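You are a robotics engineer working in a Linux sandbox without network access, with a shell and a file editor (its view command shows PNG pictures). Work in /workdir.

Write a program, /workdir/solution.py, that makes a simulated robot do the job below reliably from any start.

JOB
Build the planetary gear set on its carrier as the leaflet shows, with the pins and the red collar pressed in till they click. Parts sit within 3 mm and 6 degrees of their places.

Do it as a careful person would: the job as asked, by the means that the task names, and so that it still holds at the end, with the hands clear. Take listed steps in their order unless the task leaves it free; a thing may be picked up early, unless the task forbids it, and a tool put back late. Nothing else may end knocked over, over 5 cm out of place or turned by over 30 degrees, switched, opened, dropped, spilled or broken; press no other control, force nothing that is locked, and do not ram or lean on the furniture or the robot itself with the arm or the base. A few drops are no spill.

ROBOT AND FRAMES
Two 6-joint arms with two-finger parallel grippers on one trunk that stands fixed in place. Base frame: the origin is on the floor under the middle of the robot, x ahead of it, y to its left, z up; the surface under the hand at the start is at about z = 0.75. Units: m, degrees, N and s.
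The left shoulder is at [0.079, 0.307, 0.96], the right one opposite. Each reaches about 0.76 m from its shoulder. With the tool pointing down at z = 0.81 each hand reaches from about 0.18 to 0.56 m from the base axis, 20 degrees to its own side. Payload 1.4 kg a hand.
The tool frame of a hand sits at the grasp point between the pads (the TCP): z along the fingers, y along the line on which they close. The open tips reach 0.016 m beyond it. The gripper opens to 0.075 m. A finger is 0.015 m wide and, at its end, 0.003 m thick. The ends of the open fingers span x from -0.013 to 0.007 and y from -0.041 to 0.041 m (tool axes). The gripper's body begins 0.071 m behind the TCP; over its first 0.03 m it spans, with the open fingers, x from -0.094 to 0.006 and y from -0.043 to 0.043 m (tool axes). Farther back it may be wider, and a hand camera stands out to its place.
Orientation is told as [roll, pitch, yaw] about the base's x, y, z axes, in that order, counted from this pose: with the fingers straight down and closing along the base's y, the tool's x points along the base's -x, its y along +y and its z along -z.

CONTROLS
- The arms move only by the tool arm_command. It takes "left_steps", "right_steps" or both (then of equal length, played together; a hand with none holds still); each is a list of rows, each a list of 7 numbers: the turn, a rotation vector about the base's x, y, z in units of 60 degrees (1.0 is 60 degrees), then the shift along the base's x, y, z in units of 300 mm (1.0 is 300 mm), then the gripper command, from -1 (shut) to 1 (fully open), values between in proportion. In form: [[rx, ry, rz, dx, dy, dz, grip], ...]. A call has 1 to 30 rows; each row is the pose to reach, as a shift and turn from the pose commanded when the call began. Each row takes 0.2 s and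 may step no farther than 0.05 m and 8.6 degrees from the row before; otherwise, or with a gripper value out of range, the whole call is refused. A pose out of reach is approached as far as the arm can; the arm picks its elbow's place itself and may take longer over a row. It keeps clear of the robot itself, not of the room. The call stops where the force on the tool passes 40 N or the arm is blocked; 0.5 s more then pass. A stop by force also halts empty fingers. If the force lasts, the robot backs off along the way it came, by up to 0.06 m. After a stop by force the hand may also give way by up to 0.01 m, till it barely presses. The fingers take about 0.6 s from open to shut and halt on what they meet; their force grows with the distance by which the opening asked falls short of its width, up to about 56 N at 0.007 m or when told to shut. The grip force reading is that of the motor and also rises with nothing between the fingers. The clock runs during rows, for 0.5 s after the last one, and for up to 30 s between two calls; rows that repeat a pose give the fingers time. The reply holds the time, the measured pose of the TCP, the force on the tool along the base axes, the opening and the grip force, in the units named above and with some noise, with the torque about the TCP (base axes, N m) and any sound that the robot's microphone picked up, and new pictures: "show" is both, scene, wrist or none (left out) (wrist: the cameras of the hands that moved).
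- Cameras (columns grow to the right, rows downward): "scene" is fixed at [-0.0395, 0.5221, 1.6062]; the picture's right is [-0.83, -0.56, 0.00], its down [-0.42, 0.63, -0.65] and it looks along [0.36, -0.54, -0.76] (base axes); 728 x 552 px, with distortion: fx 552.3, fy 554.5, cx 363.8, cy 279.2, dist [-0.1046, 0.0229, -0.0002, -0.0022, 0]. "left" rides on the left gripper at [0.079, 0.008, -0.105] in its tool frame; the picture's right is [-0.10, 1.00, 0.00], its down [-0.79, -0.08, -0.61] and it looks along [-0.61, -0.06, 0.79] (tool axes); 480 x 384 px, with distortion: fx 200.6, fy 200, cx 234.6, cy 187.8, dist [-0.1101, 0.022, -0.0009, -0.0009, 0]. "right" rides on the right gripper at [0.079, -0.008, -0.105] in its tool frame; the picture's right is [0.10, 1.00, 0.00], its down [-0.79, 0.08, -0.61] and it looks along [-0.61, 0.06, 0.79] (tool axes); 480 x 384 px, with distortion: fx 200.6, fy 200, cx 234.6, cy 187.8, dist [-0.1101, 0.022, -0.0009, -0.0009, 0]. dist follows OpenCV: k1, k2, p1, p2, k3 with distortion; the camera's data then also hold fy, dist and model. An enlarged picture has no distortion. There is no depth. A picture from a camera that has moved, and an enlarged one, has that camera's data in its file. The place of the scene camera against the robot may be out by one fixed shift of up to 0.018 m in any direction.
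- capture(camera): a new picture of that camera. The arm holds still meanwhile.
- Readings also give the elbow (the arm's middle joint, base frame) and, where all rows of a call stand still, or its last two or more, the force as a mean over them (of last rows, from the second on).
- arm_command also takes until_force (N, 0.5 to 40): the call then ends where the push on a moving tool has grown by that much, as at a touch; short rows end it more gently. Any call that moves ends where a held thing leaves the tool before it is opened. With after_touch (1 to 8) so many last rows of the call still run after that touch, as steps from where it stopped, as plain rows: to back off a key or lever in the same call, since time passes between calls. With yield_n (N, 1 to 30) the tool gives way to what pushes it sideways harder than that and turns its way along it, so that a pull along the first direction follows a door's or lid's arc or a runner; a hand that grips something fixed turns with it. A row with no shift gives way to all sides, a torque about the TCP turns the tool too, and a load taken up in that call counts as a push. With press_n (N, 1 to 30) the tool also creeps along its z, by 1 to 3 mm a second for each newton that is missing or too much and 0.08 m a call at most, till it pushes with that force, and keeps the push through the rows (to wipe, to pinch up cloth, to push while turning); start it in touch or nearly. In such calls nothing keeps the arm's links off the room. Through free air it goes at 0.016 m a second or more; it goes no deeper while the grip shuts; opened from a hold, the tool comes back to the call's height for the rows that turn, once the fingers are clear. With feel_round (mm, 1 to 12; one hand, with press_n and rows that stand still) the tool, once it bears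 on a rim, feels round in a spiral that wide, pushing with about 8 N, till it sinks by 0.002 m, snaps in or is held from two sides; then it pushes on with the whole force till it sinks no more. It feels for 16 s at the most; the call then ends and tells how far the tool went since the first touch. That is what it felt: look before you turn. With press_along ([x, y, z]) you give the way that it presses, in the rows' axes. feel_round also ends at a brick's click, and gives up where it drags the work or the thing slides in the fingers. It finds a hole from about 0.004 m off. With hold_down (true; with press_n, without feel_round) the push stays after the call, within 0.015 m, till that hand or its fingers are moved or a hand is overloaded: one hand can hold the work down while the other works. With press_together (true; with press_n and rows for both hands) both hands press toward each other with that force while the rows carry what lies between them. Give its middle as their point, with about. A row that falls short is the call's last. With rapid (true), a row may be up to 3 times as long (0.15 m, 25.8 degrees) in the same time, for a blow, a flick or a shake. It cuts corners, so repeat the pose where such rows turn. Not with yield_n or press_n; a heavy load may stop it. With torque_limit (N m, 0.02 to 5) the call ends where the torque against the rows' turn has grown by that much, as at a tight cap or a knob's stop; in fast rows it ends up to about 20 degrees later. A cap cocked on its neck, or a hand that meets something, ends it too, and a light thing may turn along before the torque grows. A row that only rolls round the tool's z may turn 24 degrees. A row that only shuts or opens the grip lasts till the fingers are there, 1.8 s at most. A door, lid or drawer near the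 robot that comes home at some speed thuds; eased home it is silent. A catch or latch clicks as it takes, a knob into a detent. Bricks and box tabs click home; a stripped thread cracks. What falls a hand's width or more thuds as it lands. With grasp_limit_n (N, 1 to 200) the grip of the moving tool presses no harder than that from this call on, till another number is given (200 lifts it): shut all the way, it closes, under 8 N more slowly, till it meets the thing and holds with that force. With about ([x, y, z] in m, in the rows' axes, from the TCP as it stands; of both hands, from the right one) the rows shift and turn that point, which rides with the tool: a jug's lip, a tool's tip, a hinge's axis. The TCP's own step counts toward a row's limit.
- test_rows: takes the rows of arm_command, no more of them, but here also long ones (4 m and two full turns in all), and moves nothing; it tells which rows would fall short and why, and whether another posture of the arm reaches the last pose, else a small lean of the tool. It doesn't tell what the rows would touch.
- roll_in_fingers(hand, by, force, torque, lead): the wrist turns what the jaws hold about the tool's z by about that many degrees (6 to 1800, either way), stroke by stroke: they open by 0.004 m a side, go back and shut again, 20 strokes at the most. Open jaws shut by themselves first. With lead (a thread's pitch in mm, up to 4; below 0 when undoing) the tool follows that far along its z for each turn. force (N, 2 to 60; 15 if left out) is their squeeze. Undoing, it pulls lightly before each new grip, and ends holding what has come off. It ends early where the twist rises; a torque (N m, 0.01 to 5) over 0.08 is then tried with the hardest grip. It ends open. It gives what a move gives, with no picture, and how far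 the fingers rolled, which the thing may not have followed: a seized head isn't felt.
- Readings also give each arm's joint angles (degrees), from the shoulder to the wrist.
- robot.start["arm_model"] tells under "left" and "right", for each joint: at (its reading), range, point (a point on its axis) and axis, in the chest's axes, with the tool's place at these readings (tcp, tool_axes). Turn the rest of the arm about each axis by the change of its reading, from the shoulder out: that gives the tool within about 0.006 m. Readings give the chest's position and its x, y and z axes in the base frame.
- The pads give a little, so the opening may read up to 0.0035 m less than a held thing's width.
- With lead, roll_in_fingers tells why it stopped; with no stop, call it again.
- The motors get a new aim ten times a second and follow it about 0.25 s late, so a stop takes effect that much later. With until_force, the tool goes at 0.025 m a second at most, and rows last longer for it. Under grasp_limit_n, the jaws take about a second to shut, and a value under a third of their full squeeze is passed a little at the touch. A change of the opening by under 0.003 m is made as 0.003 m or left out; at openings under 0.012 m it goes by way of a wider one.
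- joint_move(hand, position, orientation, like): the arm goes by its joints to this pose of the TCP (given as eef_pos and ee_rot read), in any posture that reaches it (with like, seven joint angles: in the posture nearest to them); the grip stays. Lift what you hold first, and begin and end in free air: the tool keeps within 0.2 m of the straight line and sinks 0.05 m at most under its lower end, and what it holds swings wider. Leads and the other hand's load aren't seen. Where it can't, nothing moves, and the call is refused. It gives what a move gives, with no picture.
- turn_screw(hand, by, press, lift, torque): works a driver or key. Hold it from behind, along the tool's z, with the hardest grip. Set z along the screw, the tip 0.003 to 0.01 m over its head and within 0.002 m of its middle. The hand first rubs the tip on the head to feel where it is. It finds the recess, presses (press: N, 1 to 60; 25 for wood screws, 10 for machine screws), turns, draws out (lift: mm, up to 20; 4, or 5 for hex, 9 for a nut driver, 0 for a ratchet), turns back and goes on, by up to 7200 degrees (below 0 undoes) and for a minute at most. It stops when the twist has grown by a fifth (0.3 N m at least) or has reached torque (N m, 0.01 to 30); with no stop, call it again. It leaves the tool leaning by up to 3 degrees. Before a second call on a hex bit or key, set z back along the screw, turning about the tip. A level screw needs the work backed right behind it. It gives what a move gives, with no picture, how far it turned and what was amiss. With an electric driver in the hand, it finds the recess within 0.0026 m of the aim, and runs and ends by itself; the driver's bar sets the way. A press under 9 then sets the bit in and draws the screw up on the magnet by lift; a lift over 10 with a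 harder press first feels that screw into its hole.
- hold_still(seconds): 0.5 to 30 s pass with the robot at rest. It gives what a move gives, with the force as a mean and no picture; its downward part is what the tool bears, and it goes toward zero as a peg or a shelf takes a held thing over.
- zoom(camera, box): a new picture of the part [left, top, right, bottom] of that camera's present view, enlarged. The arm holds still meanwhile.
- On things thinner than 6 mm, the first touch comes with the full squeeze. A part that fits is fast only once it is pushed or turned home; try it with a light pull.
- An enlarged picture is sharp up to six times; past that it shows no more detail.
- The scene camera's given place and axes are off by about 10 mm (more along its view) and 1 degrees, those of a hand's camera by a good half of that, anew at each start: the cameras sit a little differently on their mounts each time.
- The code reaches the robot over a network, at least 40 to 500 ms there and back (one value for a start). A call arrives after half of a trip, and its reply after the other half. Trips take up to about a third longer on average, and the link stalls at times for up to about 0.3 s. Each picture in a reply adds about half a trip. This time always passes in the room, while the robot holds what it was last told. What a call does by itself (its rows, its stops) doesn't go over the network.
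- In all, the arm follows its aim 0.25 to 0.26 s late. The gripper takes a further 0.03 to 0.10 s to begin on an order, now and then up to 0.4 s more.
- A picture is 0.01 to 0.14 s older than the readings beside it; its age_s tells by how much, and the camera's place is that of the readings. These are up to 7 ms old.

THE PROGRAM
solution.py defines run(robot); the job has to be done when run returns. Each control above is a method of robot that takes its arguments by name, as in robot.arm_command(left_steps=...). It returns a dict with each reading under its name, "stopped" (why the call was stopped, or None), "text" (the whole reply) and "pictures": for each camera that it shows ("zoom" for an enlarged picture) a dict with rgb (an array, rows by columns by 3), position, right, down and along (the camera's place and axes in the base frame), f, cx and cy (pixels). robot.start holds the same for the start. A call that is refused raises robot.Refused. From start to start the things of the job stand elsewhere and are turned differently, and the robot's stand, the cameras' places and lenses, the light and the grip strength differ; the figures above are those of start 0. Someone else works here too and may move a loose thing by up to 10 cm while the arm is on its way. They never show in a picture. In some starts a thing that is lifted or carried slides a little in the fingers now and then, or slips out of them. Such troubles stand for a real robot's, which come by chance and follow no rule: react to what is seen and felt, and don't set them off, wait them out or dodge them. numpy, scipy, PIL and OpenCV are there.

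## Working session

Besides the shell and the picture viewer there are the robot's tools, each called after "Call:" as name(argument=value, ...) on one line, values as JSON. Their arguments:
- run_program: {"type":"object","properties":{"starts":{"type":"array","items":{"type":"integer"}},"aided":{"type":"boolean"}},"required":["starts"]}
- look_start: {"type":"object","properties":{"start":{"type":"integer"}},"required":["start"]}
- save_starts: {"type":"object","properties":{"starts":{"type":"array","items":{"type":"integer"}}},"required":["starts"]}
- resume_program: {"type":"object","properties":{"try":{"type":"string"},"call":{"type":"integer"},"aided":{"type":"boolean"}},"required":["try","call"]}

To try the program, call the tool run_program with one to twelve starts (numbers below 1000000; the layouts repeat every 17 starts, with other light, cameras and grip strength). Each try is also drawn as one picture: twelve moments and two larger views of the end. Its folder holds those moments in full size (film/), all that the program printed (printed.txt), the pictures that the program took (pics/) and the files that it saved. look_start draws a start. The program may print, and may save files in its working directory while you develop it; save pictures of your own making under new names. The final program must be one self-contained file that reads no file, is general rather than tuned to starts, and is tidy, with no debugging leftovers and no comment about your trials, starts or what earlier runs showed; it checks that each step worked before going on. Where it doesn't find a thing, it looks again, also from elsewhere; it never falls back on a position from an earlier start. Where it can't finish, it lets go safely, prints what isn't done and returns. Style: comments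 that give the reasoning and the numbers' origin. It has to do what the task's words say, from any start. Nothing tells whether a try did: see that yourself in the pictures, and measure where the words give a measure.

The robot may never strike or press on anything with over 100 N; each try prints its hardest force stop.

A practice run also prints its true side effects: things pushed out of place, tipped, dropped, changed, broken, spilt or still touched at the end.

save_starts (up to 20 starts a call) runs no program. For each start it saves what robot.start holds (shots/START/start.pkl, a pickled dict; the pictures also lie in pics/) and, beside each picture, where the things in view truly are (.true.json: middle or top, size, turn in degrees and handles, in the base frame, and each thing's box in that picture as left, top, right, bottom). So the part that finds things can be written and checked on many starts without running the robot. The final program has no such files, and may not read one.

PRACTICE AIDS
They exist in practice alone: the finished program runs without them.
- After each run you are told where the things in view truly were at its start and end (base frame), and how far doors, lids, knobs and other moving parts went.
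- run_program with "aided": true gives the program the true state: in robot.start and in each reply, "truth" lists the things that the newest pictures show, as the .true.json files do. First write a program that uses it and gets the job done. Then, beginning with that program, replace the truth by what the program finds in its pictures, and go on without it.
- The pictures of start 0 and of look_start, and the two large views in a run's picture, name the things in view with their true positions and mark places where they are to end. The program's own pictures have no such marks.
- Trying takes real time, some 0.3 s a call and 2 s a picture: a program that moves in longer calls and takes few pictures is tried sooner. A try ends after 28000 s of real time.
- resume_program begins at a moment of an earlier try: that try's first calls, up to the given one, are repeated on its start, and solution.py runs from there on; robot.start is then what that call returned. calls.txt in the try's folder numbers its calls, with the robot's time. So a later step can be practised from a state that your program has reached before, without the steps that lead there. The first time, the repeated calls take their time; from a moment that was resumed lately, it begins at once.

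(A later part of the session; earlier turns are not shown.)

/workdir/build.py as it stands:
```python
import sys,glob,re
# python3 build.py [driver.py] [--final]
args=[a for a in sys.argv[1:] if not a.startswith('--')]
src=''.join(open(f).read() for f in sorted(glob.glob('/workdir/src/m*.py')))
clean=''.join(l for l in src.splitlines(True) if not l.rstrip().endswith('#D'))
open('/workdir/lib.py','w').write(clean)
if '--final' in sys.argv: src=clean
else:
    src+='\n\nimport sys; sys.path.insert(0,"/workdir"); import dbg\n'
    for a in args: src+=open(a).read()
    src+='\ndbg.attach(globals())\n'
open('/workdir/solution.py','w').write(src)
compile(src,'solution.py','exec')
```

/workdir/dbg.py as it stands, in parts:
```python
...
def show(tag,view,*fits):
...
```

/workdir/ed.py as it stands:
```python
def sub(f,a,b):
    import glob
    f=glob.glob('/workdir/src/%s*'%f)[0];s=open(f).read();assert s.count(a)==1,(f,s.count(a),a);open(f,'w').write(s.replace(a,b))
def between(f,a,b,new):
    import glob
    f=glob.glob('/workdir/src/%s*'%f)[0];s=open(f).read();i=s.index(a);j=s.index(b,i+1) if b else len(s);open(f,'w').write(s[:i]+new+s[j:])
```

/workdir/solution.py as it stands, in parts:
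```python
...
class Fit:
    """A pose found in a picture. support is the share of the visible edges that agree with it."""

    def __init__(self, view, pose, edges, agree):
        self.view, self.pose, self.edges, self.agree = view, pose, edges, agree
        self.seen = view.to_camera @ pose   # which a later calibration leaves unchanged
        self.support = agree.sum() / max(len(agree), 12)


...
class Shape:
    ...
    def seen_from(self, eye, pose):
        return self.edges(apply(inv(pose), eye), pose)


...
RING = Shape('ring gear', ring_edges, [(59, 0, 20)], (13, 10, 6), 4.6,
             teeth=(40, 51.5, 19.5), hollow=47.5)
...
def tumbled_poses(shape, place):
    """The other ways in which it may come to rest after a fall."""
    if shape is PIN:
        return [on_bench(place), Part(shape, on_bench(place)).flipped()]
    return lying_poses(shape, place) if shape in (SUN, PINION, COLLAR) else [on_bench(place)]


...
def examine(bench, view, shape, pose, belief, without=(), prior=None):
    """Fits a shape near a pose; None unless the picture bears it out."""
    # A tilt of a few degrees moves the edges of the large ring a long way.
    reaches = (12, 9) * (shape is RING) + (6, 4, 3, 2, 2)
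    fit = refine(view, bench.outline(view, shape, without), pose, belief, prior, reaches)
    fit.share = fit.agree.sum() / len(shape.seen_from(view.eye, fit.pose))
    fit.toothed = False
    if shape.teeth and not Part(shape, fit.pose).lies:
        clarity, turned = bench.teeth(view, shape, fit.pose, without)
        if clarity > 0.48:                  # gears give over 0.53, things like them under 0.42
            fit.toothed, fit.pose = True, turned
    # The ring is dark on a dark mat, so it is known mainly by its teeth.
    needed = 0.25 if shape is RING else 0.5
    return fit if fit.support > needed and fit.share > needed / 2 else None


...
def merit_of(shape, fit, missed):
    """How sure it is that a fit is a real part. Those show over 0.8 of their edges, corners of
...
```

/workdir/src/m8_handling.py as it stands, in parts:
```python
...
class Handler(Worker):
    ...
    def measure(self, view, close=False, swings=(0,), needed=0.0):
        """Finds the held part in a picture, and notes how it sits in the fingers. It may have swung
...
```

```bash
cd /workdir; sed -n 1660,2076p solution.py
```

```text
        """Brings the held part to this height above the easiest of the goals, and gives that goal.
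        Where the part is then seen to have swung in the fingers, the goal is chosen anew."""
        part = self.held
        for _ in range(3):
            self.taken = before = self.in_hand
            cost, goal = self.best_goal(before, self.gap, goals_for, crowding)
            if cost == np.inf:
                raise Trouble('the %s cannot be put down as it is held' % part.shape.name)
            self.travel(shift(height * Z) @ goal @ inv(before))
            view = self.look(Part(part.shape, self.tool() @ before).middle, part.shape.size + 16)
            fit = self.measure(view, True) or self.measure(view, True, np.arange(-90, 91, 5), 0.75)
            self.taken = self.in_hand
            if tilt_of(inv(before) @ self.in_hand) < 7 * DEG:
                return goal
        raise Trouble('the %s does not keep still in the fingers' % part.shape.name)

    def let_go(self, room):
        """Takes the strain off the arm, opens by this much and draws the hand up."""
        part = self.held
        part.pose = self.tool() @ self.in_hand
        self.held, self.in_hand, self.lead = None, np.eye(4), np.zeros(6)
        self.bench.failures.pop()
        self.go(self.tool())
        self.grip(self.gap + room)
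        self.rise(HOVER)

    def set_down(self, goals_of):
        """Puts the held part on the bench. If it bears on something too soon, either that spot is
        taken or the part has slid in the fingers; so each further spot is allowed more."""
        part = self.held
        for allowed in (8, 14, 22):
            pose = self.carry(goals_of(part), self.bench.crowding(part), 22 + allowed)
            heights = np.r_[np.arange(18 + allowed, 7, -6), 4, 2:-11:-2]
            height = self.sink(pose @ inv(self.in_hand), heights)
            if height < allowed:
                self.let_go(24)
                part.pose, part.moves, part.barred = pose, part.moves + 1, []
                return
            self.bench.clutter[norm(self.bench.spots - on_bench(place_of(pose))[:3, 3]) < 30] = LOW
            self.rise(25)
        raise Trouble('something is in the way of the %s' % part.shape.name)


# ----------------------------------------------------------------------- job

# The leaflet's steps. For each kind of part: its places on the carrier, and three heights of its
# lower face above the disc: in its seat, where it first meets its guide, and from where it slides
# home by itself (None for the parts that are pressed in).
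Step = namedtuple('Step', 'shape places seat entry slides')
CENTRE = np.zeros((1, 3))
STEPS = [Step(PIN, HOLES, -8, 0, None), Step(BEARING, CENTRE, 0, 35, 16),
         Step(SUN, CENTRE, 4, 35, 23), Step(PINION, HOLES, 0, 28, 16),
         Step(RING, CENTRE, 0, 20, 15), Step(STAR, CENTRE, 21, 28, 25),
         Step(COLLAR, CENTRE, 26, 35, None)]
OFFSETS = (0, 75, -40, 35)                  # each sweep of the bench looks from other places


class Job:
    def __init__(self, robot):
        self.bench = Bench()
        self.hands = [Handler(robot, side, self.bench) for side in ('left', 'right')]
        self.setbacks = (Trouble, robot.Refused)
        self.carrier = None
        self.phase = 0.0                    # the centre gear's turn, at a full circle to a tooth
        self.missed = []                    # places at which a part was looked for in vain
        self.sweeps = 0

    def seated(self, shape):
        return [part for part in self.bench.of_kind(shape) if part.seat is not None]

    def use(self, hand):
        """Gets the other hand out of this one's way."""
        for other in self.hands:
            if other is not hand:
                other.park()
        return hand

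    def nearest_hand(self, point):
        return self.use(min(self.hands, key=lambda hand: norm(hand.chain.base - point)))

    def open_seats(self, step):
        taken = [place_of(part.seat) for part in self.seated(step.shape)]
        return [shift(place + step.seat * Z) for place in step.places
                if all(norm((place - other)[:2]) > 10 for other in taken)]

    def on_carrier(self, step):
        """Goals in all the seats that are open to a part; a gear's teeth have to mesh."""
        shape = step.shape
        count = shape.teeth[0] if shape.teeth else 4 if shape is STAR else 24
        yaws = np.arange(count) * 2 * np.pi / count
        if shape in (PINION, RING):
            # On each line of centres a tooth faces a gap, and all tooth counts divide by four.
            yaws = yaws + (np.pi * (shape is PINION) - self.phase) / count
        goals = np.vstack([seat @ spin(2, yaws) for seat in self.open_seats(step)])

        def goals_for(hand, in_hand):
            # Fingers that lean backward are for parts close to the robot; here they have no room.
            # Beyond 40 degrees the camera sees part and carrier edge on.
            lean = -np.arcsin(in_hand[0, 2]) / DEG
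            return self.carrier.pose @ goals, 60 * (lean < -1) + 6 * max(0, lean - 41)
        return goals_for

    def on_bench(self, part):
        """Goals on bare mat near the carrier, where a part can be taken anew."""
        bench = self.bench
        spots = bench.spots[::10, ::10].reshape(-1, 3)
        taken = bench.relief([part], 0)(bench.spots) < -1
        room = ndimage.distance_transform_edt(~taken)[bench.cells(spots)] * bench.CELL
        cost = norm(spots - place_of(self.carrier.pose)) / 80
        cost += (part.shape.radius + 45 - room).clip(0) / 5
        best = np.argsort(cost)[:60]
        which, yaw = grid(best, np.arange(24) * 15 * DEG)

        def goals_for(hand, in_hand):
            ways = list(attitudes(part.shape, in_hand))
            goals = np.vstack([upright(spots[which], yaw) @ way for way in ways])
            # Upright is best, the more so after moves that didn't get there. A lying part is stood
            # up most easily with its top toward the arm.
            away = (goals[:, :3, 2] * unit(place_of(goals) - hand.chain.base)).sum(1)
            up = goals[:, 2, 2]
            extra = np.tile(cost[which], len(ways)) + 4 * away * (up < 0.5)
            extra += 20 * max(1, part.moves) * (1 - up)
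            extra[-len(which):] += 200 * (len(ways) > 1)
            return goals, extra
        return goals_for

    def choose(self, parts, goals_of):
        """The cost, grasp, hand and part by which a goal is most easily reached. A hand that has
        already looked at a part is given the edge."""
        options = []
        for part in parts:
            goals_for, crowding = goals_of(part), self.bench.crowding(part)
            for hand in self.hands:
                cost, grasp = hand.plan(part, goals_for, crowding)
                options.append((cost - 2 * (part.studied_by == hand.side), grasp, hand, part))
        return min(options, key=lambda option: option[0], default=(np.inf, None, None, None))

    def sight(self, hand, radius=78):
        """Takes a picture of the carrier and the held part. Gives the view and the carrier's pose
        as this hand sees it now, which takes out the play in its joints."""
        carrier = self.carrier
        view = hand.look(place_of(carrier.pose) + 15 * Z, radius)
        if hand.held:
            hand.measure(view)
        outline = self.bench.outline(view, CARRIER, [carrier])
        poses = [carrier.pose] + [pose for _, pose in search(view, outline, [carrier.pose], 8)]
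        fit = max((refine(view, outline, pose, belief_of(2, [0.3, 0.3, 1]), carrier.pose,
                          (9, 6, 4, 3, 2, 2)) for pose in poses), key=lambda fit: fit.support)
        return view, fit.pose if fit.support > 0.4 else carrier.pose

    def height_seen(self, hand, step, seat):
        """How high the held part is above its seat; infinite if it is beside it, or stands on its
        guide farther off than the chamfers reach."""
        miss = change(self.sight(hand)[1] @ seat, hand.held.pose)
        on_top = miss[2] > step.entry - step.seat - 0.5
        return miss[2] if norm(miss[:2]) < (2 if on_top else 7) else np.inf

    def press_in(self, hand, step, seat, goal):
        """Presses till the part clicks, which takes 10 to 20 N; beyond 25 N a part slides in the
        fingers. Gives the height above the seat at which it ends."""
        hand.clicked, entry = False, step.entry - step.seat
        hand.sink(goal, entry + np.arange(1, -10, -2))
        for force in (8, 12, 16, 20, 23, 26):
            hand.push(goal, force)
            # 12 N take a part well in, unless it stands on the rim; more would not help then.
            on_rim = force >= 12 and change(goal, hand.tool())[2] > entry - 2.5
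            if hand.clicked or on_rim or hand.stopped:
                break
        return 0 if hand.clicked else np.inf

    def slide_on(self, hand, step, seat, goal):
        """Lowers the part as far as the fingers have room, feeling round where it catches.
        Gives the height above the seat at which it ends."""
        entry, slides = step.entry - step.seat, step.slides - step.seat
        above = self.bench.relief([hand.held], 0)
        overlap = -above(apply(goal, hand_hull(hand.gap + 6, hand.mount()))).min()
        lowest = np.clip(overlap, -2, slides - 4)
        height = hand.sink(goal, np.linspace(entry + 1, lowest, int((entry - lowest) / 3) + 2))
        height = self.height_seen(hand, step, seat)
        for _ in range(3):
            if not max(lowest, 0) + 3 < height < np.inf:
                break
            hand.feel_in(5)
            before, height = height, self.height_seen(hand, step, seat)
            if height > before - 2:
                break
        return height

    def insert(self, hand, step):
        part, entry = hand.held, step.entry - step.seat
        # The joints let go in jerks, so a try may miss by chance. What the camera judges worst is
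        # the held part's distance, so later tries vary that; mostly inward, because a stretched arm
        # slides outward on what it touches.
        for inward in np.array([0.5, 2.2, -1.2, 3.7, 0.5]) + 0.7 * (step.shape in (PIN, PINION)):
            seat = inv(self.carrier.pose) @ hand.carry(
                self.on_carrier(step), self.bench.crowding(part), entry + 21)
            aside = shift(inward * heading(yaw_of(hand.tool())))
            for heights in ([18, 15, 12], [9, 7, 5], [3]):
                goal = aside @ self.sight(hand)[1] @ seat @ inv(hand.in_hand)
                hand.sink(goal, entry + np.array(heights))
            height = (self.slide_on if step.slides else self.press_in)(hand, step, seat, goal)
            if height < (step.slides or step.entry) - step.seat:
                hand.let_go(8)
                part.pose = self.carrier.pose @ seat
                # Let go above its seat, it has to be seen there; else it only must not be seen
                # to have come up again.
                if not step.slides or not self.look_into(hand, step, part, [seat]):
                    if height > 2:
                        raise Missing('the %s is not in its seat' % part.shape.name, part)
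                    part.seat = seat
                if part.seat is None:
                    raise Trouble('the %s is stuck above its seat' % part.shape.name)
                return
            hand.go(shift((entry + 21) * Z) @ goal)
        raise Trouble('the %s does not go in' % part.shape.name)

    def look_into(self, hand, step, part, seats, needed=0.0):
        """Looks, from up to three sides, for a part in or above one of these seats, and notes where
        it is. Tells whether it was found, with at least the support needed."""
        belief, found = belief_of([0.6, 0.6, 3], [2, 2, 8]), False
        for choice in range(3):
            hand.face(place_of(self.carrier.pose), 200, choice, ASLANT)
            view, carrier = self.sight(hand)
            fits = []
            for seat in seats:
                for height in np.arange(0, step.entry - step.seat + 2, 2.5):
                    fit = examine(self.bench, view, part.shape, carrier @ shift(height * Z) @ seat,
                                  belief, [part])
                    above = change(carrier @ seat, fit.pose)[2] if fit else -np.inf
                    if above > -3 and fit.support > needed:     # any lower, it is the part beneath
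                        fit.seat = seat if above < 3 else None
                        fits.append(fit)
            if fits:
                fit = max(fits, key=lambda fit: fit.share - 0.1 * (fit.seat is None))
                found, part.seat = True, fit.seat
                part.pose = self.carrier.pose @ (inv(carrier) @ fit.pose if fit.seat is None
                                                 else fit.seat)
            if part.seat is not None:
                break
        return found

    def read_phase(self, hand):
        """Looks from above at how the meshed gears stand."""
        if hand.face(place_of(self.carrier.pose), 200):
            view, carrier = self.sight(hand)
            total = 0
            for part in self.seated(SUN) + self.seated(PINION):
                clarity, pose = self.bench.teeth(view, part.shape, carrier @ part.seat, [part])
                turn = part.shape.teeth[0] * yaw_of(inv(carrier) @ pose)
                total += clarity ** 2 * np.exp(1j * (turn if part.shape is SUN else np.pi - turn))
            self.phase = np.angle(total)

    def advance(self, step):
        """Takes the next move toward getting one more part of this step in its place: straight
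        there if that is easy enough, else to a spot from which it will be."""
        loose = [part for part in self.bench.of_kind(step.shape) if part.seat is None]
        if not loose:
            return self.hunt(step)
        loose = [part for part in loose if part.studied_by or part.doubts] or loose
        cost, grasp, hand, part = self.choose(
            [part for part in loose if part.stands], lambda part: self.on_carrier(step))
        direct = part is not None and cost < 45 + 25 * part.moves
        if not direct:
            cost, grasp, hand, part = self.choose(loose, self.on_bench)
        if cost == np.inf:
            raise Missing('no hand reaches the %s' % step.shape.name, part)
        self.use(hand)
        if part.studied_by != hand.side:
            return hand.study(part)
        hand.grip(grasp.opening)
        if not hand.reaches(grasp.pose(part)):
            return part.barred.append(grasp.pose(part))
        hand.pick(part, grasp)
        if not direct:
            return hand.set_down(self.on_bench)
        self.insert(hand, step)
        if step.shape in (SUN, PINION):
            self.read_phase(hand)

    def look_on_top(self, hand, step):
        """Looks, from above and from three sides, for a part that has fallen on the carrier and not
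        into a seat. Gives that part or None."""
        shape, heights = step.shape, np.arange(step.seat, step.entry + 2, 7)
        belief = resting_belief(shape, 5) if shape is PIN else belief_of(5, 15)
        alike = self.bench.of_kind(shape) + self.bench.of_kind(SUN) * (shape is PINION)
        for choice, sides in enumerate([[Z], ASLANT, ASLANT, ASLANT]):
            hand.face(place_of(self.carrier.pose), 210, max(choice - 1, 0), sides)
            view, carrier = self.sight(hand, 65 + shape.size * 0.8)
            found = []
            # From this near, a part looks different at each place; so each search is a short one.
            for offset in (0 * X, *38 * heading(np.arange(6) * np.pi / 3)):
                found += search(view, lambda pose: shape.seen_from(view.eye, pose),
                                fallen_poses(shape, place_of(carrier) + offset, heights), 24,
                                level=True, count=2)
            fits = [examine(self.bench, view, shape, pose, belief, [self.carrier])
                    for _, pose in found]
            for fit in sorted(filter(None, fits), key=lambda fit: -fit.share):
                part = Part(shape, self.carrier.pose @ inv(carrier) @ fit.pose)
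                ray = unit(view.eye - part.middle)
                known = any(norm(np.cross(other.middle - part.middle, ray)) < 7 for other in alike)
                # The teeth of a ring that lies aslant are in shadow, but nothing here is like it.
                sure = merit_of(shape, fit, self.missed) > 0.7 or (shape is RING and fit.share > 0.5)
                if sure and not known:
                    return part

    def hunt(self, step, place=None):
        """Looks for a missing part: on the carrier, round its last place, and all over the bench."""
        bench, shape, centre = self.bench, step.shape, place_of(self.carrier.pose)
        known = len(bench.of_kind(shape))

        def found(views, least):
            for poses_at in (resting_poses, tumbled_poses):
                discover(bench, shape, views, poses_at, least, self.missed)
                if len(bench.of_kind(shape)) > known:
                    return True

        def found_on_carrier():
            hand, part = self.nearest_hand(centre), Part(shape, np.eye(4))
            if not self.look_into(hand, step, part, self.open_seats(step), 0.7):
                part = self.look_on_top(hand, step)
            bench.parts += [part] * bool(part)
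            return part

        over_carrier = place is not None and norm((place - centre)[:2]) < 100
        if over_carrier and found_on_carrier():
            return
        views = []
        if place is not None:
            offsets = [0 * X, 0 * X, *110 * heading(np.arange(5) * 0.4 * np.pi)]
            for k, offset in enumerate(offsets):
                spot = place_of(on_bench(place + offset, height=10))
                view = self.nearest_hand(spot).inspect(spot, 130, 290, k == 1)
                if view:
                    views.append(view)
                    if found([view], 0.72):
                        return
        self.sweeps += 1
        offset = OFFSETS[self.sweeps % len(OFFSETS)]
        views += [view for hand in self.hands for view in sweep(self.use(hand), offset)]
        if not (found(views, 0.72) or (not over_carrier and found_on_carrier()) or found(views, 0)):
            raise Trouble('a %s cannot be found' % shape.name)

    def back_off(self):
        for hand in self.hands:
            if hand.tool()[2, 3] < TABLE + 110:
                hand.lead = np.zeros(6)
                hand.rise(25)

    def clear_hands(self):
        """After a setback: backs off, and puts down whatever is still held."""
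        self.back_off()
        for hand in self.hands:
            if hand.held:
                hand.set_down(self.on_bench)

    def prepare(self):
        for offset in OFFSETS:
            try:
                self.carrier = survey(self.hands, self.bench, offset)
                return
            except self.setbacks as setback:
                reason = setback
                self.back_off()
        raise reason

    def work_through(self, step):
        """Does one step of the leaflet. Every move begins with a look, so after a setback it simply
        goes on from what is then seen."""
        count, setbacks, upset, lost = len(step.places), 0, False, None
        for _ in range(60 + 30 * count):    # a part takes two to six moves when all goes well
            try:
                if upset:
                    self.clear_hands()
                    upset = False
                elif lost:
                    part, lost = lost, None
                    self.hunt(step, part.middle)
                elif len(self.seated(step.shape)) < count:
                    self.advance(step)
                else:
                    return
            except self.setbacks as setback:
                setbacks, upset = setbacks + 1, True
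                if isinstance(setback, Missing):
                    lost = setback.args[1]
                    self.bench.parts.remove(lost)
                    self.missed.append(lost.middle)
                if setbacks > 5 + 3 * count:
                    raise
        raise Trouble('the %s cannot be brought to its seat' % step.shape.name)

    def finish(self):
        """Gets both hands empty and clear, and tells what is left undone."""
        for hand in self.hands:
            with suppress(*self.setbacks):
                if hand.held:
                    self.clear_hands()
            with suppress(*self.setbacks):
                if hand.held:               # lowers it where it is till it bears on something
                    hand.sink(hand.tool(), np.arange(-4, -200, -4))
                    hand.let_go(16)
            with suppress(*self.setbacks):
                hand.park()
        left = ['%s (%d)' % (step.shape.name, len(self.open_seats(step)))
                for step in STEPS if self.open_seats(step)]
        print('Not in place: ' + ', '.join(left) if left else 'The gear set is built.')


def run(robot):
    job = Job(robot)
    try:
        job.prepare()
        for step in STEPS:
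            job.work_through(step)
    except job.setbacks as setback:
        print('Stopped:', setback.args[0])
    job.finish()
```

```bash
cd /workdir; grep -n -i -E "TUMBLE|DROP|TROUBLE|upper" runs/042_start123/log.txt | cut -c1-170 | head -30; awk 'length>100 {print FILENAME": "FNR": "$0}' solution.py
```

```text
583: 575 TUMBLE centre flip
632: 618 TROUBLE the centre gear is not where it was
992: 927 DROP ring 8.72
993: 930 TROUBLE the ring gear slipped out of the fingers
1228:1114 TROUBLE the star plate does not go in
1405:1252 TROUBLE the star plate does not go in
1578:1387 TROUBLE the star plate does not go in
1756:1526 TROUBLE the star plate does not go in
1932:1663 TROUBLE the star plate does not go in
2109:1801 TROUBLE the star plate does not go in
2285:1938 TROUBLE the star plate does not go in
2463:2077 TROUBLE the star plate does not go in
2641:2216 TROUBLE the star plate does not go in
solution.py: 1114:             heights = np.maximum(heights, ndimage.maximum_filter1d((heights + lack) * (lack > 0), 7))
solution.py: 1961:                 sure = merit_of(shape, fit, self.missed) > 0.7 or (shape is RING and fit.share > 0.5)
solution.py: 1966:         """Looks for a missing part: on the carrier, round its last place, and all over the bench."""
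```

```bash
cd /workdir; ls runs/040_start89; cat runs/040_start89/printed.txt | head -20; grep -l -i "not where it was" runs/0[34]*/log.txt | wc -l; ls -d runs/0[34]* | wc -l; df -h /workdir | tail -1
```

```text
calls.txt
ck_survey.pkl
creep.txt
d
film
film.png
log.txt
maps.pkl
pics
printed.txt
solution.py
start.pkl
CRASH
Not in place: pinion (2), ring gear (1), star plate (1), collar (1)
37
81
/dev/vda        252G   19G   63G  24% /
```

```bash
cd /workdir; tail -25 runs/040_start89/log.txt | cut -c1-200; echo ------; sed -n 575,700p runs/042_start123/log.txt | grep -E "TUMBLE|TROUBLE|upper|PICK|CARRY|INSERT|FOUND|SEATED|spot" | cut -c1-190; grep -n -A32 "def tumble" dbg.py | cut -c1-170
```

```text
  File "solution.py", line 2018, in work_through
    self.advance(step)
    ~~~~~~~~~~~~^^^^^^
  File "solution.py", line 1894, in advance
    return self.hunt(step)
           ~~~~~~~~~^^^^^^
  File "solution.py", line 1979, in hunt
    raise Trouble('a %s cannot be found' % shape.name)
<run_path>.Trouble: a pinion cannot be found

During handling of the above exception, another exception occurred:

Traceback (most recent call last):
  File "solution.py", line 2059, in run
    job.work_through(step)
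    ~~~~~~~~~~~~~~~~^^^^^^
  File "solution.py", line 2023, in work_through
    dbg.troubled(step)  #D
    ~~~~~~~~~~~~^^^^^^
  File "/workdir/dbg.py", line 93, in troubled
    if TR[k]>4: raise RuntimeError('gave up after a drop')
                ^^^^^^^^^^^^^^^^^^^^^^^^^^^^^^^^^^^^^^^^^^
RuntimeError: gave up after a drop

1224    travel left [4.2 -0.8 1.0 0.1 -0.7 -0.4] [0.7 0.2 1.0]
------
 575 SEATED 0.82 [5.0 -0.3 5.0 -0.2 5.7 0.0] needle thrust bearing [510.0 70.0 784.0] yaw -27.0 tilt 0
 575 TUMBLE centre flip
 578 spot centre gear [9.9 9.1] [0.9 -0.5 0.0 0.1 0.6 0.1] [342.8 -100.1 760.9] centre gear [348.0 -100.0 761.0] yaw 60.0 tilt 0
 580 PICK right centre gear [343.5 -100.4 771.0 115.6 -24.6 0.3] 0.00
 583 spot centre gear [8.8] [0.3 1.5 0.8 0.2 0.9 0.7] [343.6 -100.6 760.9] centre gear [348.0 -100.0 761.0] yaw 60.0 tilt 0
 589 spot centre gear [9.0] [0.3 0.1 -0.2 0.1 0.0 -0.1] [343.7 -99.0 761.7] centre gear [348.0 -100.0 761.0] yaw 60.0 tilt 0
 597 CARRY 32.64 [560.0 -69.0 774.9 90.0 55.0 -0.0]
 599 CARRY 34.12 [559.7 -68.9 776.6 90.0 55.0 -0.0]
 618 spot centre gear [0.0 0.0] None [560.0 -60.0 772.5] centre gear [567.0 -98.0 761.0] yaw -36.0 tilt 180
 618 TROUBLE the centre gear is not where it was
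 621 FOUND centre gear [563.0 -100.5 761.4] centre gear [567.0 -98.0 761.0] yaw -36.0 tilt 180
 623 spot centre gear [10.0 9.1] [0.2 0.7 0.9 -0.1 0.1 0.5] [563.0 -100.5 761.4] centre gear [567.0 -98.0 761.0] yaw -36.0 tilt 180
 625 PICK right centre gear [555.5 -102.6 772.4 20.0 24.7 0.0] 0.00
 628 spot centre gear [9.4] [-0.6 -0.4 -3.4 0.3 -0.1 -0.0] [563.1 -99.8 762.3] centre gear [567.0 -98.0 761.0] yaw -36.0 tilt 180
 634 spot centre gear [9.5] [-0.2 0.1 -0.7 0.1 0.1 0.0] [562.5 -100.2 758.9] centre gear [567.0 -98.0 761.0] yaw -36.0 tilt 180
 642 CARRY 41.24 [504.0 61.6 807.6 55.9 24.9 0.1]
 645 INSERT centre gear [0.0 0.0 4.0]
 661 CARRY 42.10 [504.5 62.7 807.3 56.0 24.9 0.2]
 663 INSERT centre gear [0.0 0.0 4.0]
96:def tumble(loose):
97-    sp=spec()
98-    if not sp or not sp[1] or len(loose)!=1: return
99-    part=loose[0];S=part.shape;k=S.name.split()[0];mode=sp[1].get(k)
100-    if not isinstance(mode,str) or TUM.get(k)=='done': return
101-    RG=type(part).__init__.__globals__;ap=G['apply'];F=G['shift'](S.height*G['Z'])@G['spin'](0,np.pi)
102-    if k not in TUM:
103-        old=S.edges;TUM[k]=(old,RG['upper_end']);RG['upper_end']=lambda v,s,p:1
104-        def e(eye,pose):
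105-            if k=='pinion' and pose[2,2]>0: return old(eye,pose)
106-            E=old(ap(F,eye),pose@F).copy();E[:,:3]=ap(F,E[:,:3]);E[:,3:6]=E[:,3:6]@F[:3,:3].T;E[:,6:9]=E[:,6:9]@F[:3,:3].T;return E
107-        S.edges=e;part.pose=part.flipped();part.studied_by=None;log('TUMBLE',k,mode);TUM[k+'id']=part
108-    elif (mode=='lie' and (part.moves or part.lies)) or (mode=='flip' and part.stands and part.moves):
109-        S.edges,RG['upper_end']=TUM[k];TUM[k]='done';TR[k]=0;log('TUMBLED',k,truth(part.middle))
110-        raise G['Missing']('harness',part)
```

```bash
cd /workdir; cp -r src src_bak8; cat > e42.py <<'EOF'
from ed import *
sub('m7',"    fit.share = fit.agree.sum() / len(shape.seen_from(view.eye, fit.pose))\n",
 "    fit.share = fit.agree.sum() / max(len(shape.seen_from(view.eye, fit.pose)), 12)\n")
sub('m6',"""            heights = np.maximum(heights, ndimage.maximum_filter1d((heights + lack) * (lack > 0), 7))
""","""            needed = ndimage.maximum_filter1d((heights + lack) * (lack > 0), 7)
            heights = np.maximum(heights, needed)
""")
sub('m9',"""                sure = merit_of(shape, fit, self.missed) > 0.7 or (shape is RING and fit.share > 0.5)
                if sure and not known:
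""","""                sure = shape is RING and fit.share > 0.5
                if not known and (sure or merit_of(shape, fit, self.missed) > 0.7):
""")
sub('m9','"""Looks for a missing part: on the carrier, round its last place, and all over the bench."""',
 '"""Looks for a missing part: on the carrier, round its last place, all over the bench."""')
sub('m7','''    """The other ways in which it may come to rest after a fall."""''',
 '''    """The other ways in which a part may come to rest at a place, after a fall."""''')
sub('m3','''    """A pose found in a picture. support is the share of the visible edges that agree with it."""

    def __init__(self, view, pose, edges, agree):
        self.view, self.pose, self.edges, self.agree = view, pose, edges, agree
''','''    """A pose found in a picture. support is the share of the visible edges that agree with it."""

    def __init__(self, view, pose, edges, agree):
        self.view, self.pose, self.edges, self.agree = view, pose, edges, agree
''')
EOF
python3 e42.py; python3 build.py --final; awk 'length>100 {print FNR": "$0}' solution.py; grep -n -i -E "dbg|#D|trial|start [0-9]|earlier run|open\(|pickle|truth" solution.py
cat > unused.py <<'EOF'
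import ast,collections,re
s=open('solution.py').read();t=ast.parse(s)
names=collections.Counter(re.findall(r'[A-Za-z_]\w*',s))
for n in ast.walk(t):
    if isinstance(n,(ast.FunctionDef,ast.ClassDef)) and names[n.name]<2: print('def',n.name)
    if isinstance(n,ast.Name) and isinstance(n.ctx,ast.Store) and names[n.id]<2: print('var',n.id,n.lineno)
    if isinstance(n,ast.Attribute) and isinstance(n.ctx,ast.Store) and names[n.attr]<2: print('attr',n.attr,n.lineno)
for f in ast.walk(t):
    if isinstance(f,ast.FunctionDef):
        st={n.id for n in ast.walk(f) if isinstance(n,ast.Name) and isinstance(n.ctx,ast.Store)}|{a.arg for a in f.args.args}
        ld={n.id for n in ast.walk(f) if isinstance(n,ast.Name) and isinstance(n.ctx,ast.Load)}
        u=st-ld-{'_','self'}
        if u: print(f.name,f.lineno,u)
EOF
python3 unused.py; sed -n 352,366p solution.py
```

```text
carrier_edges 675 {'pose'}
bearing_edges 728 {'pose'}
ring_edges 762 {'pose'}
star_edges 770 {'eye', 'pose'}
collar_edges 779 {'pose'}
carry 1660 {'fit'}
press_in 1818 {'seat'}
goals_for 1756 {'hand'}
        """Pushes down with this force for a moment. The robot takes an arm that ends a call far
        behind its command for blocked, so the push eases off within the same call."""
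        forces = [*np.linspace(3, force, 5)[1:], force - 0.2, force / 2, 3, 3]
        self.play([self.command_for(self.joints(goal), force) for force in forces])
        if self.stopped:
            self.relax()

    def feel_in(self, force):
        """Has the robot feel round on a rim, and then push down till nothing sinks any more."""
        self.send([self.aim] * 3, press_n=force, feel_round=4, press_along=[0, 0, -1])
        self.relax()

    def grip(self, opening):
        self.opening = opening
        self.play([self.aim] * 2)
```

```bash
cd /workdir; grep -n -A2 "fit = self.measure(view, True)" src/m8_handling.py; sed -n 338,349p solution.py
```

```text
278:            fit = self.measure(view, True) or self.measure(view, True, np.arange(-90, 91, 5), 0.75)
279-            self.taken = self.in_hand
280-            dbg.show('carry', view, fit or dbg.LAST)  #D
    def relax(self):
        """After a search or a stop, the robot's command is not known. A move by the joints to where
        the arm already is sets it anew, and takes the push off."""
        stopped, self.lead = self.stopped, np.zeros(6)
        self.aim = self.command_for(self.q)
        T = self.chain.pose(self.aim) @ spin(1, np.pi)
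        angles = np.arctan2(T[2, 1], T[2, 2]), -np.arcsin(T[2, 0]), np.arctan2(T[1, 0], T[0, 0])
        with suppress(self.robot.Refused):
            self.take_reading(self.robot.joint_move(
                hand=self.side, position=(place_of(T) / 1000).tolist(),
                orientation=np.degrees(angles).tolist(), like=self.posture))
        self.stopped = stopped
```

```bash
cd /workdir; cat > e43.py <<'EOF'
from ed import *
sub('m8',"""            fit = self.measure(view, True) or self.measure(view, True, np.arange(-90, 91, 5), 0.75)
""","""            if not self.measure(view, True):
                self.measure(view, True, np.arange(-90, 91, 5), 0.75)
""")
sub('m8',"dbg.show('carry', view, fit or dbg.LAST)","dbg.show('carry', view, dbg.LAST)")
EOF
python3 e43.py; grep -n "fit" src/m8_handling.py | sed -n 1,40p | grep '#D'; python3 build.py --final; python3 unused.py; cp solution.py final_a.py; md5sum solution.py
```

```text
148:        dbg.show('spot', view, fit or dbg.LAST)  #D
149:        dbg.log('spot', part.shape.name, np.array(merits) * 10, fit and dbg.d6(part.pose, fit.pose), part.middle, dbg.truth(part.middle))  #D
214:        dbg.log('held', len(swings), fit and fit.support, fit and dbg.d6(view.tool @ self.in_hand, fit.pose), self.gap, dbg.truth(place_of(poses[0])))  #D
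carrier_edges 675 {'pose'}
bearing_edges 728 {'pose'}
ring_edges 762 {'pose'}
star_edges 770 {'pose', 'eye'}
collar_edges 779 {'pose'}
press_in 1819 {'seat'}
goals_for 1757 {'hand'}
14463d88f7fee8be8bee7d23f7483ace  solution.py
```

Call:
run_program(starts=[136,137,139,141,143,145])

```text
start 136: the program ran to its end; ended at 1948 s after 1017 calls; force stops 0; side effects: none; picture: runs/043_start136/film.png
truly, at the start (base frame, m): needle thrust bearing middle [0.265, -0.146, 0.764], turned -87.0 degrees; centre gear middle [0.274, -0.222, 0.761], turned -169.0 degrees; planet pinion middle [0.48, -0.207, 0.76], turned 22.0 degrees; planet pinion middle [0.237, 0.288, 0.76], turned -148.0 degrees; planet pinion middle [0.362, 0.046, 0.76], turned -115.0 degrees; planet pinion middle [0.427, 0.078, 0.76], turned 78.0 degrees; ring gear middle [0.374, -0.367, 0.76], turned -45.0 degrees; star plate middle [0.255, -0.044, 0.764], turned -45.0 degrees; pinion pin middle [0.483, 0.216, 0.756], turned -58.0 degrees; pinion pin middle [0.543, 0.215, 0.756], turned -12.0 degrees; pinion pin middle [0.467, 0.307, 0.756], turned 168.0 degrees; pinion pin middle [0.191, -0.232, 0.756], turned -40.0 degrees; lock collar middle [0.204, -0.386, 0.756], turned 17.0 degrees; retaining bar middle [0.335, 0.435, 0.764], turned -90.0 degrees; bore plug middle [0.26, 0.406, 0.76], turned -90.0 degrees; bore plug middle [0.26, 0.458, 0.76], turned -90.0 degrees
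truly, at the end (base frame, m): centre gear middle [0.41, -0.08, 0.797], turned -149.0 degrees; planet pinion middle [0.375, -0.08, 0.792], turned -8.0 degrees; planet pinion middle [0.445, -0.08, 0.792], turned 109.0 degrees; planet pinion middle [0.41, -0.045, 0.792], turned -129.0 degrees; planet pinion middle [0.41, -0.115, 0.792], turned 111.0 degrees; ring gear middle [0.41, -0.08, 0.792], turned 70.0 degrees; star plate middle [0.41, -0.08, 0.804], turned 0.0 degrees; pinion pin middle [0.41, -0.045, 0.792], turned 35.0 degrees; pinion pin middle [0.445, -0.08, 0.792], turned 67.0 degrees; pinion pin middle [0.375, -0.08, 0.792], turned 42.0 degrees; pinion pin middle [0.41, -0.115, 0.792], turned -152.0 degrees; lock collar middle [0.41, -0.08, 0.814], turned 65.0 degrees; bore plug middle [0.26, 0.406, 0.76], turned -90.0 degrees; retaining bar middle [0.335, 0.435, 0.764], turned -90.0 degrees; bore plug middle [0.26, 0.458, 0.76], turned -90.0 degrees; bore plug middle [0.26, 0.354, 0.76], turned -90.0 degrees
The gear set is built.

start 137: the program ran to its end; ended at 1933 s after 1068 calls; force stops 0; side effects: none; picture: runs/043_start137/film.png
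truly, at the start (base frame, m): needle thrust bearing middle [0.305, -0.088, 0.764], turned -90.0 degrees; centre gear middle [0.261, -0.297, 0.761], turned -122.0 degrees; planet pinion middle [0.415, 0.178, 0.76], turned -129.0 degrees; planet pinion middle [0.263, 0.158, 0.76], turned 96.0 degrees; planet pinion middle [0.563, -0.144, 0.76], turned 84.0 degrees; planet pinion middle [0.444, 0.292, 0.76], turned 93.0 degrees; ring gear middle [0.425, -0.255, 0.76], turned -23.0 degrees; star plate middle [0.305, 0.006, 0.764], turned -45.0 degrees; pinion pin middle [0.465, 0.18, 0.756], turned 104.0 degrees; pinion pin middle [0.53, 0.213, 0.756], turned -56.0 degrees; pinion pin middle [0.495, 0.362, 0.756], turned 61.0 degrees; pinion pin middle [0.441, 0.227, 0.756], turned 174.0 degrees; lock collar middle [0.302, -0.227, 0.756], turned 151.0 degrees; planet carrier middle [0.46, -0.03, 0.786], turned -90.0 degrees; bore plug middle [0.31, 0.404, 0.76], turned -90.0 degrees; bore plug middle [0.31, 0.456, 0.76], turned -90.0 degrees
truly, at the end (base frame, m): needle thrust bearing middle [0.46, -0.03, 0.784], turned -46.0 degrees; centre gear middle [0.46, -0.03, 0.797], turned -93.0 degrees; planet pinion middle [0.46, 0.005, 0.792], turned 155.0 degrees; planet pinion middle [0.495, -0.03, 0.792], turned -28.0 degrees; planet pinion middle [0.46, -0.065, 0.792], turned -179.0 degrees; planet pinion middle [0.425, -0.03, 0.792], turned 91.0 degrees; ring gear middle [0.459, -0.03, 0.792], turned 0.0 degrees; star plate middle [0.46, -0.03, 0.804], turned 0.0 degrees; pinion pin middle [0.425, -0.03, 0.792], turned 95.0 degrees; pinion pin middle [0.495, -0.03, 0.792], turned 151.0 degrees; pinion pin middle [0.46, -0.065, 0.792], turned -124.0 degrees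; pinion pin middle [0.46, 0.005, 0.792], turned 32.0 degrees; lock collar middle [0.46, -0.03, 0.814], turned 144.0 degrees; bore plug middle [0.31, 0.404, 0.76], turned -90.0 degrees; bore plug middle [0.31, 0.456, 0.76], turned -90.0 degrees; bore plug middle [0.31, 0.508, 0.76], turned -90.0 degrees
The gear set is built.

start 139: the program ran to its end; ended at 2027 s after 1193 calls; force stops 0; side effects: none; picture: runs/043_start139/film.png
truly, at the start (base frame, m): needle thrust bearing middle [0.455, -0.038, 0.764], turned -90.0 degrees; centre gear middle [0.482, -0.24, 0.761], turned 109.0 degrees; planet pinion middle [0.482, -0.145, 0.76], turned -86.0 degrees; planet pinion middle [0.564, 0.153, 0.76], turned -134.0 degrees; planet pinion middle [0.592, 0.412, 0.76], turned 5.0 degrees; planet pinion middle [0.761, 0.317, 0.76], turned 169.0 degrees; ring gear middle [0.639, -0.211, 0.76], turned -6.0 degrees; star plate middle [0.455, 0.056, 0.764], turned -45.0 degrees; pinion pin middle [0.399, 0.218, 0.756], turned -161.0 degrees; pinion pin middle [0.588, 0.29, 0.756], turned 32.0 degrees; pinion pin middle [0.54, -0.123, 0.756], turned -137.0 degrees; pinion pin middle [0.471, 0.394, 0.756], turned 89.0 degrees; lock collar middle [0.507, -0.311, 0.756], turned 117.0 degrees; bore plug middle [0.46, 0.454, 0.76], turned -90.0 degrees; bore plug middle [0.46, 0.506, 0.76], turned -90.0 degrees; bore plug middle [0.46, 0.61, 0.76], turned -90.0 degrees
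truly, at the end (base frame, m): needle thrust bearing middle [0.61, 0.02, 0.784], turned -158.0 degrees; centre gear middle [0.61, 0.02, 0.797], turned 135.0 degrees; planet pinion middle [0.61, -0.015, 0.792], turned -60.0 degrees; planet pinion middle [0.611, 0.055, 0.792], turned -152.0 degrees; planet pinion middle [0.576, 0.02, 0.792], turned -1.0 degrees; planet pinion middle [0.646, 0.02, 0.792], turned 58.0 degrees; ring gear middle [0.611, 0.02, 0.792], turned -28.0 degrees; star plate middle [0.61, 0.02, 0.804], turned -91.0 degrees; pinion pin middle [0.646, 0.02, 0.792], turned 121.0 degrees; pinion pin middle [0.611, 0.055, 0.792], turned 74.0 degrees; pinion pin middle [0.61, -0.015, 0.792], turned 162.0 degrees; pinion pin middle [0.575, 0.02, 0.792], turned 56.0 degrees; lock collar middle [0.61, 0.02, 0.814], turned -123.0 degrees; bore plug middle [0.46, 0.454, 0.76], turned -90.0 degrees; bore plug middle [0.46, 0.506, 0.76], turned -90.0 degrees; bore plug middle [0.46, 0.61, 0.76], turned -90.0 degrees
The gear set is built.

start 141: the program ran to its end; ended at 1238 s after 639 calls; force stops 0; side effects: none; picture: runs/043_start141/film.png
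truly, at the start (base frame, m): needle thrust bearing middle [0.415, 0.005, 0.764], turned -87.0 degrees; centre gear middle [0.412, -0.209, 0.761], turned -42.0 degrees; planet pinion middle [0.572, 0.335, 0.76], turned -104.0 degrees; planet pinion middle [0.561, 0.23, 0.76], turned -80.0 degrees; planet pinion middle [0.502, 0.289, 0.76], turned 112.0 degrees; planet pinion middle [0.38, 0.264, 0.76], turned 17.0 degrees; ring gear middle [0.555, -0.201, 0.76], turned -145.0 degrees; star plate middle [0.405, 0.106, 0.764], turned -45.0 degrees; pinion pin middle [0.767, 0.297, 0.756], turned 158.0 degrees; pinion pin middle [0.555, 0.462, 0.756], turned -51.0 degrees; pinion pin middle [0.47, 0.367, 0.756], turned 133.0 degrees; pinion pin middle [0.354, 0.351, 0.756], turned -177.0 degrees; lock collar middle [0.485, -0.068, 0.756], turned 123.0 degrees; planet carrier middle [0.56, 0.07, 0.786], turned -90.0 degrees; bore plug middle [0.41, 0.504, 0.76], turned -90.0 degrees; bore plug middle [0.41, 0.556, 0.76], turned -90.0 degrees
truly, at the end (base frame, m): needle thrust bearing middle [0.561, 0.07, 0.784], turned -63.0 degrees; centre gear middle [0.579, -0.096, 0.761], turned 168.0 degrees; planet pinion middle [0.572, 0.335, 0.76], turned -104.0 degrees; planet pinion middle [0.559, 0.229, 0.76], turned -79.0 degrees; planet pinion middle [0.502, 0.289, 0.76], turned 112.0 degrees; planet pinion middle [0.38, 0.264, 0.76], turned 17.0 degrees; ring gear middle [0.555, -0.201, 0.76], turned -145.0 degrees; star plate middle [0.405, 0.106, 0.764], turned -45.0 degrees; pinion pin middle [0.56, 0.105, 0.792], turned 84.0 degrees; pinion pin middle [0.525, 0.07, 0.792], turned -106.0 degrees; pinion pin middle [0.561, 0.035, 0.792], turned 1.0 degrees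; pinion pin middle [0.595, 0.07, 0.792], turned 101.0 degrees; lock collar middle [0.485, -0.068, 0.756], turned 123.0 degrees; bore plug middle [0.41, 0.504, 0.76], turned -90.0 degrees; bore plug middle [0.41, 0.556, 0.76], turned -90.0 degrees; bore plug middle [0.41, 0.608, 0.76], turned -90.0 degrees
Stopped: the centre gear cannot be put down as it is held
Not in place: centre gear (1), pinion (4), ring gear (1), star plate (1), collar (1)

start 143: the program ran to its end; ended at 2028 s after 1097 calls; force stops 0; side effects: none; picture: runs/043_start143/film.png
truly, at the start (base frame, m): needle thrust bearing middle [0.405, -0.138, 0.764], turned -90.0 degrees; centre gear middle [0.376, -0.296, 0.761], turned -125.0 degrees; planet pinion middle [0.515, 0.2, 0.76], turned 66.0 degrees; planet pinion middle [0.524, 0.303, 0.76], turned 59.0 degrees; planet pinion middle [0.629, 0.149, 0.76], turned -63.0 degrees; planet pinion middle [0.369, 0.25, 0.76], turned -108.0 degrees; ring gear middle [0.619, -0.387, 0.76], turned -176.0 degrees; star plate middle [0.405, -0.044, 0.764], turned -45.0 degrees; pinion pin middle [0.386, 0.152, 0.756], turned -123.0 degrees; pinion pin middle [0.64, -0.178, 0.756], turned 0.0 degrees; pinion pin middle [0.364, 0.084, 0.756], turned -171.0 degrees; pinion pin middle [0.44, -0.267, 0.756], turned 66.0 degrees; lock collar middle [0.565, -0.225, 0.756], turned 35.0 degrees; planet carrier middle [0.56, -0.08, 0.786], turned -90.0 degrees; bore plug middle [0.41, 0.354, 0.76], turned -90.0 degrees; bore plug middle [0.41, 0.406, 0.76], turned -90.0 degrees
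truly, at the end (base frame, m): needle thrust bearing middle [0.56, -0.08, 0.784], turned -114.0 degrees; centre gear middle [0.561, -0.08, 0.797], turned -159.0 degrees; planet pinion middle [0.561, -0.045, 0.792], turned 32.0 degrees; planet pinion middle [0.526, -0.079, 0.792], turned 59.0 degrees; planet pinion middle [0.56, -0.115, 0.792], turned -33.0 degrees; planet pinion middle [0.595, -0.08, 0.792], turned -151.0 degrees; ring gear middle [0.56, -0.08, 0.792], turned -163.0 degrees; star plate middle [0.56, -0.08, 0.804], turned 0.0 degrees; pinion pin middle [0.561, -0.045, 0.792], turned -108.0 degrees; pinion pin middle [0.56, -0.115, 0.792], turned -78.0 degrees; pinion pin middle [0.595, -0.08, 0.792], turned 14.0 degrees; pinion pin middle [0.526, -0.079, 0.792], turned -104.0 degrees; lock collar middle [0.56, -0.08, 0.814], turned 40.0 degrees; bore plug middle [0.41, 0.406, 0.76], turned -90.0 degrees; bore plug middle [0.41, 0.458, 0.76], turned -90.0 degrees; bore plug middle [0.41, 0.354, 0.76], turned -90.0 degrees
The gear set is built.

start 145: the program ran to its end; ended at 1636 s after 909 calls; force stops 0; side effects: none; picture: runs/043_start145/film.png
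truly, at the start (base frame, m): needle thrust bearing middle [0.395, -0.147, 0.764], turned -95.0 degrees; centre gear middle [0.444, -0.313, 0.761], turned 164.0 degrees; planet pinion middle [0.51, 0.016, 0.76], turned 98.0 degrees; planet pinion middle [0.364, 0.074, 0.76], turned -1.0 degrees; planet pinion middle [0.362, 0.276, 0.76], turned 34.0 degrees; planet pinion middle [0.571, 0.059, 0.76], turned 35.0 degrees; ring gear middle [0.574, -0.347, 0.76], turned -93.0 degrees; star plate middle [0.405, -0.044, 0.764], turned -45.0 degrees; pinion pin middle [0.742, 0.137, 0.756], turned -46.0 degrees; pinion pin middle [0.591, 0.19, 0.756], turned 164.0 degrees; pinion pin middle [0.357, 0.168, 0.756], turned 119.0 degrees; pinion pin middle [0.395, -0.219, 0.756], turned 86.0 degrees; lock collar middle [0.596, -0.208, 0.756], turned -170.0 degrees; bore plug middle [0.41, 0.406, 0.76], turned -90.0 degrees; bore plug middle [0.41, 0.458, 0.76], turned -90.0 degrees; bore plug middle [0.41, 0.354, 0.76], turned -90.0 degrees
truly, at the end (base frame, m): needle thrust bearing middle [0.56, -0.08, 0.784], turned -119.0 degrees; centre gear middle [0.56, -0.08, 0.797], turned -144.0 degrees; planet pinion middle [0.525, -0.08, 0.792], turned 41.0 degrees; planet pinion middle [0.56, -0.115, 0.792], turned 44.0 degrees; planet pinion middle [0.56, -0.045, 0.792], turned -49.0 degrees; planet pinion middle [0.596, -0.08, 0.792], turned -16.0 degrees; ring gear middle [0.56, -0.079, 0.792], turned -77.0 degrees; star plate middle [0.561, -0.079, 0.804], turned 0.0 degrees; pinion pin middle [0.56, -0.045, 0.792], turned -109.0 degrees; pinion pin middle [0.525, -0.08, 0.792], turned 58.0 degrees; pinion pin middle [0.596, -0.08, 0.792], turned 42.0 degrees;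 pinion pin middle [0.56, -0.115, 0.792], turned 39.0 degrees; lock collar middle [0.56, -0.08, 0.814], turned -154.0 degrees; bore plug middle [0.41, 0.406, 0.76], turned -90.0 degrees; bore plug middle [0.41, 0.458, 0.76], turned -90.0 degrees; bore plug middle [0.41, 0.354, 0.76], turned -90.0 degrees
The gear set is built.
```

```bash
cd /workdir; ls runs/043_start141 runs/043_start141/pics | tail -22; tail -75 runs/043_start141/calls.txt | cut -c1-220
```

```text
585_zoom.json
585_zoom.png
590_zoom.json
590_zoom.png
593_zoom.json
593_zoom.png
597_zoom.json
597_zoom.png
603_zoom.json
603_zoom.png
617_zoom.json
617_zoom.png
633_zoom.json
633_zoom.png
638_zoom.json
638_zoom.png
645_zoom.json
645_zoom.png
656_zoom.json
656_zoom.png
665_zoom.json
665_zoom.png
565 1101.1 s arm_command
566 1102.6 s arm_command
567 1104.2 s arm_command
568 1105.7 s arm_command
569 1107.2 s arm_command
570 1108.7 s arm_command
571 1110.2 s arm_command
572 1111.7 s arm_command
573 1113.2 s arm_command
574 1114.7 s arm_command
575 1116.2 s arm_command
576 1117.5 s arm_command
577 1119.7 s arm_command
578 1126.6 s arm_command
579 1127.5 s arm_command
580 1127.7 s zoom
581 1129.6 s arm_command
582 1129.8 s test_rows
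583 1136.6 s arm_command
584 1137.7 s arm_command
585 1137.9 s zoom
586 1139.8 s arm_command
587 1141.3 s arm_command
588 1142.8 s arm_command
589 1144.3 s arm_command
590 1145.8 s arm_command
591 1146.0 s zoom
592 1147.7 s arm_command
593 1149.2 s arm_command
594 1150.8 s arm_command
595 1152.3 s arm_command
596 1153.8 s arm_command
597 1155.1 s arm_command
598 1157.0 s arm_command
599 1158.9 s arm_command
600 1165.8 s arm_command
601 1167.8 s arm_command
602 1168.0 s zoom
603 1171.2 s arm_command
604 1172.8 s arm_command
605 1174.3 s arm_command
606 1175.8 s arm_command
607 1177.3 s arm_command
608 1179.4 s arm_command
609 1183.2 s arm_command
610 1184.7 s arm_command
611 1184.9 s zoom
612 1188.7 s arm_command
613 1190.2 s arm_command
614 1191.7 s arm_command
615 1193.3 s arm_command
616 1195.4 s arm_command
617 1197.4 s arm_command
618 1199.3 s arm_command
619 1201.3 s arm_command
620 1203.8 s arm_command
621 1205.3 s arm_command
622 1206.8 s arm_command
623 1208.3 s arm_command
624 1209.9 s arm_command
625 1211.4 s arm_command
626 1212.9 s arm_command
627 1214.4 s arm_command
628 1215.9 s arm_command
629 1217.5 s arm_command
630 1219.0 s arm_command
631 1220.5 s arm_command
632 1222.0 s arm_command
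633 1223.5 s arm_command
634 1225.0 s arm_command
635 1226.5 s arm_command
636 1228.0 s arm_command
637 1229.4 s arm_command
638 1231.5 s arm_command
639 1238.3 s arm_command
```

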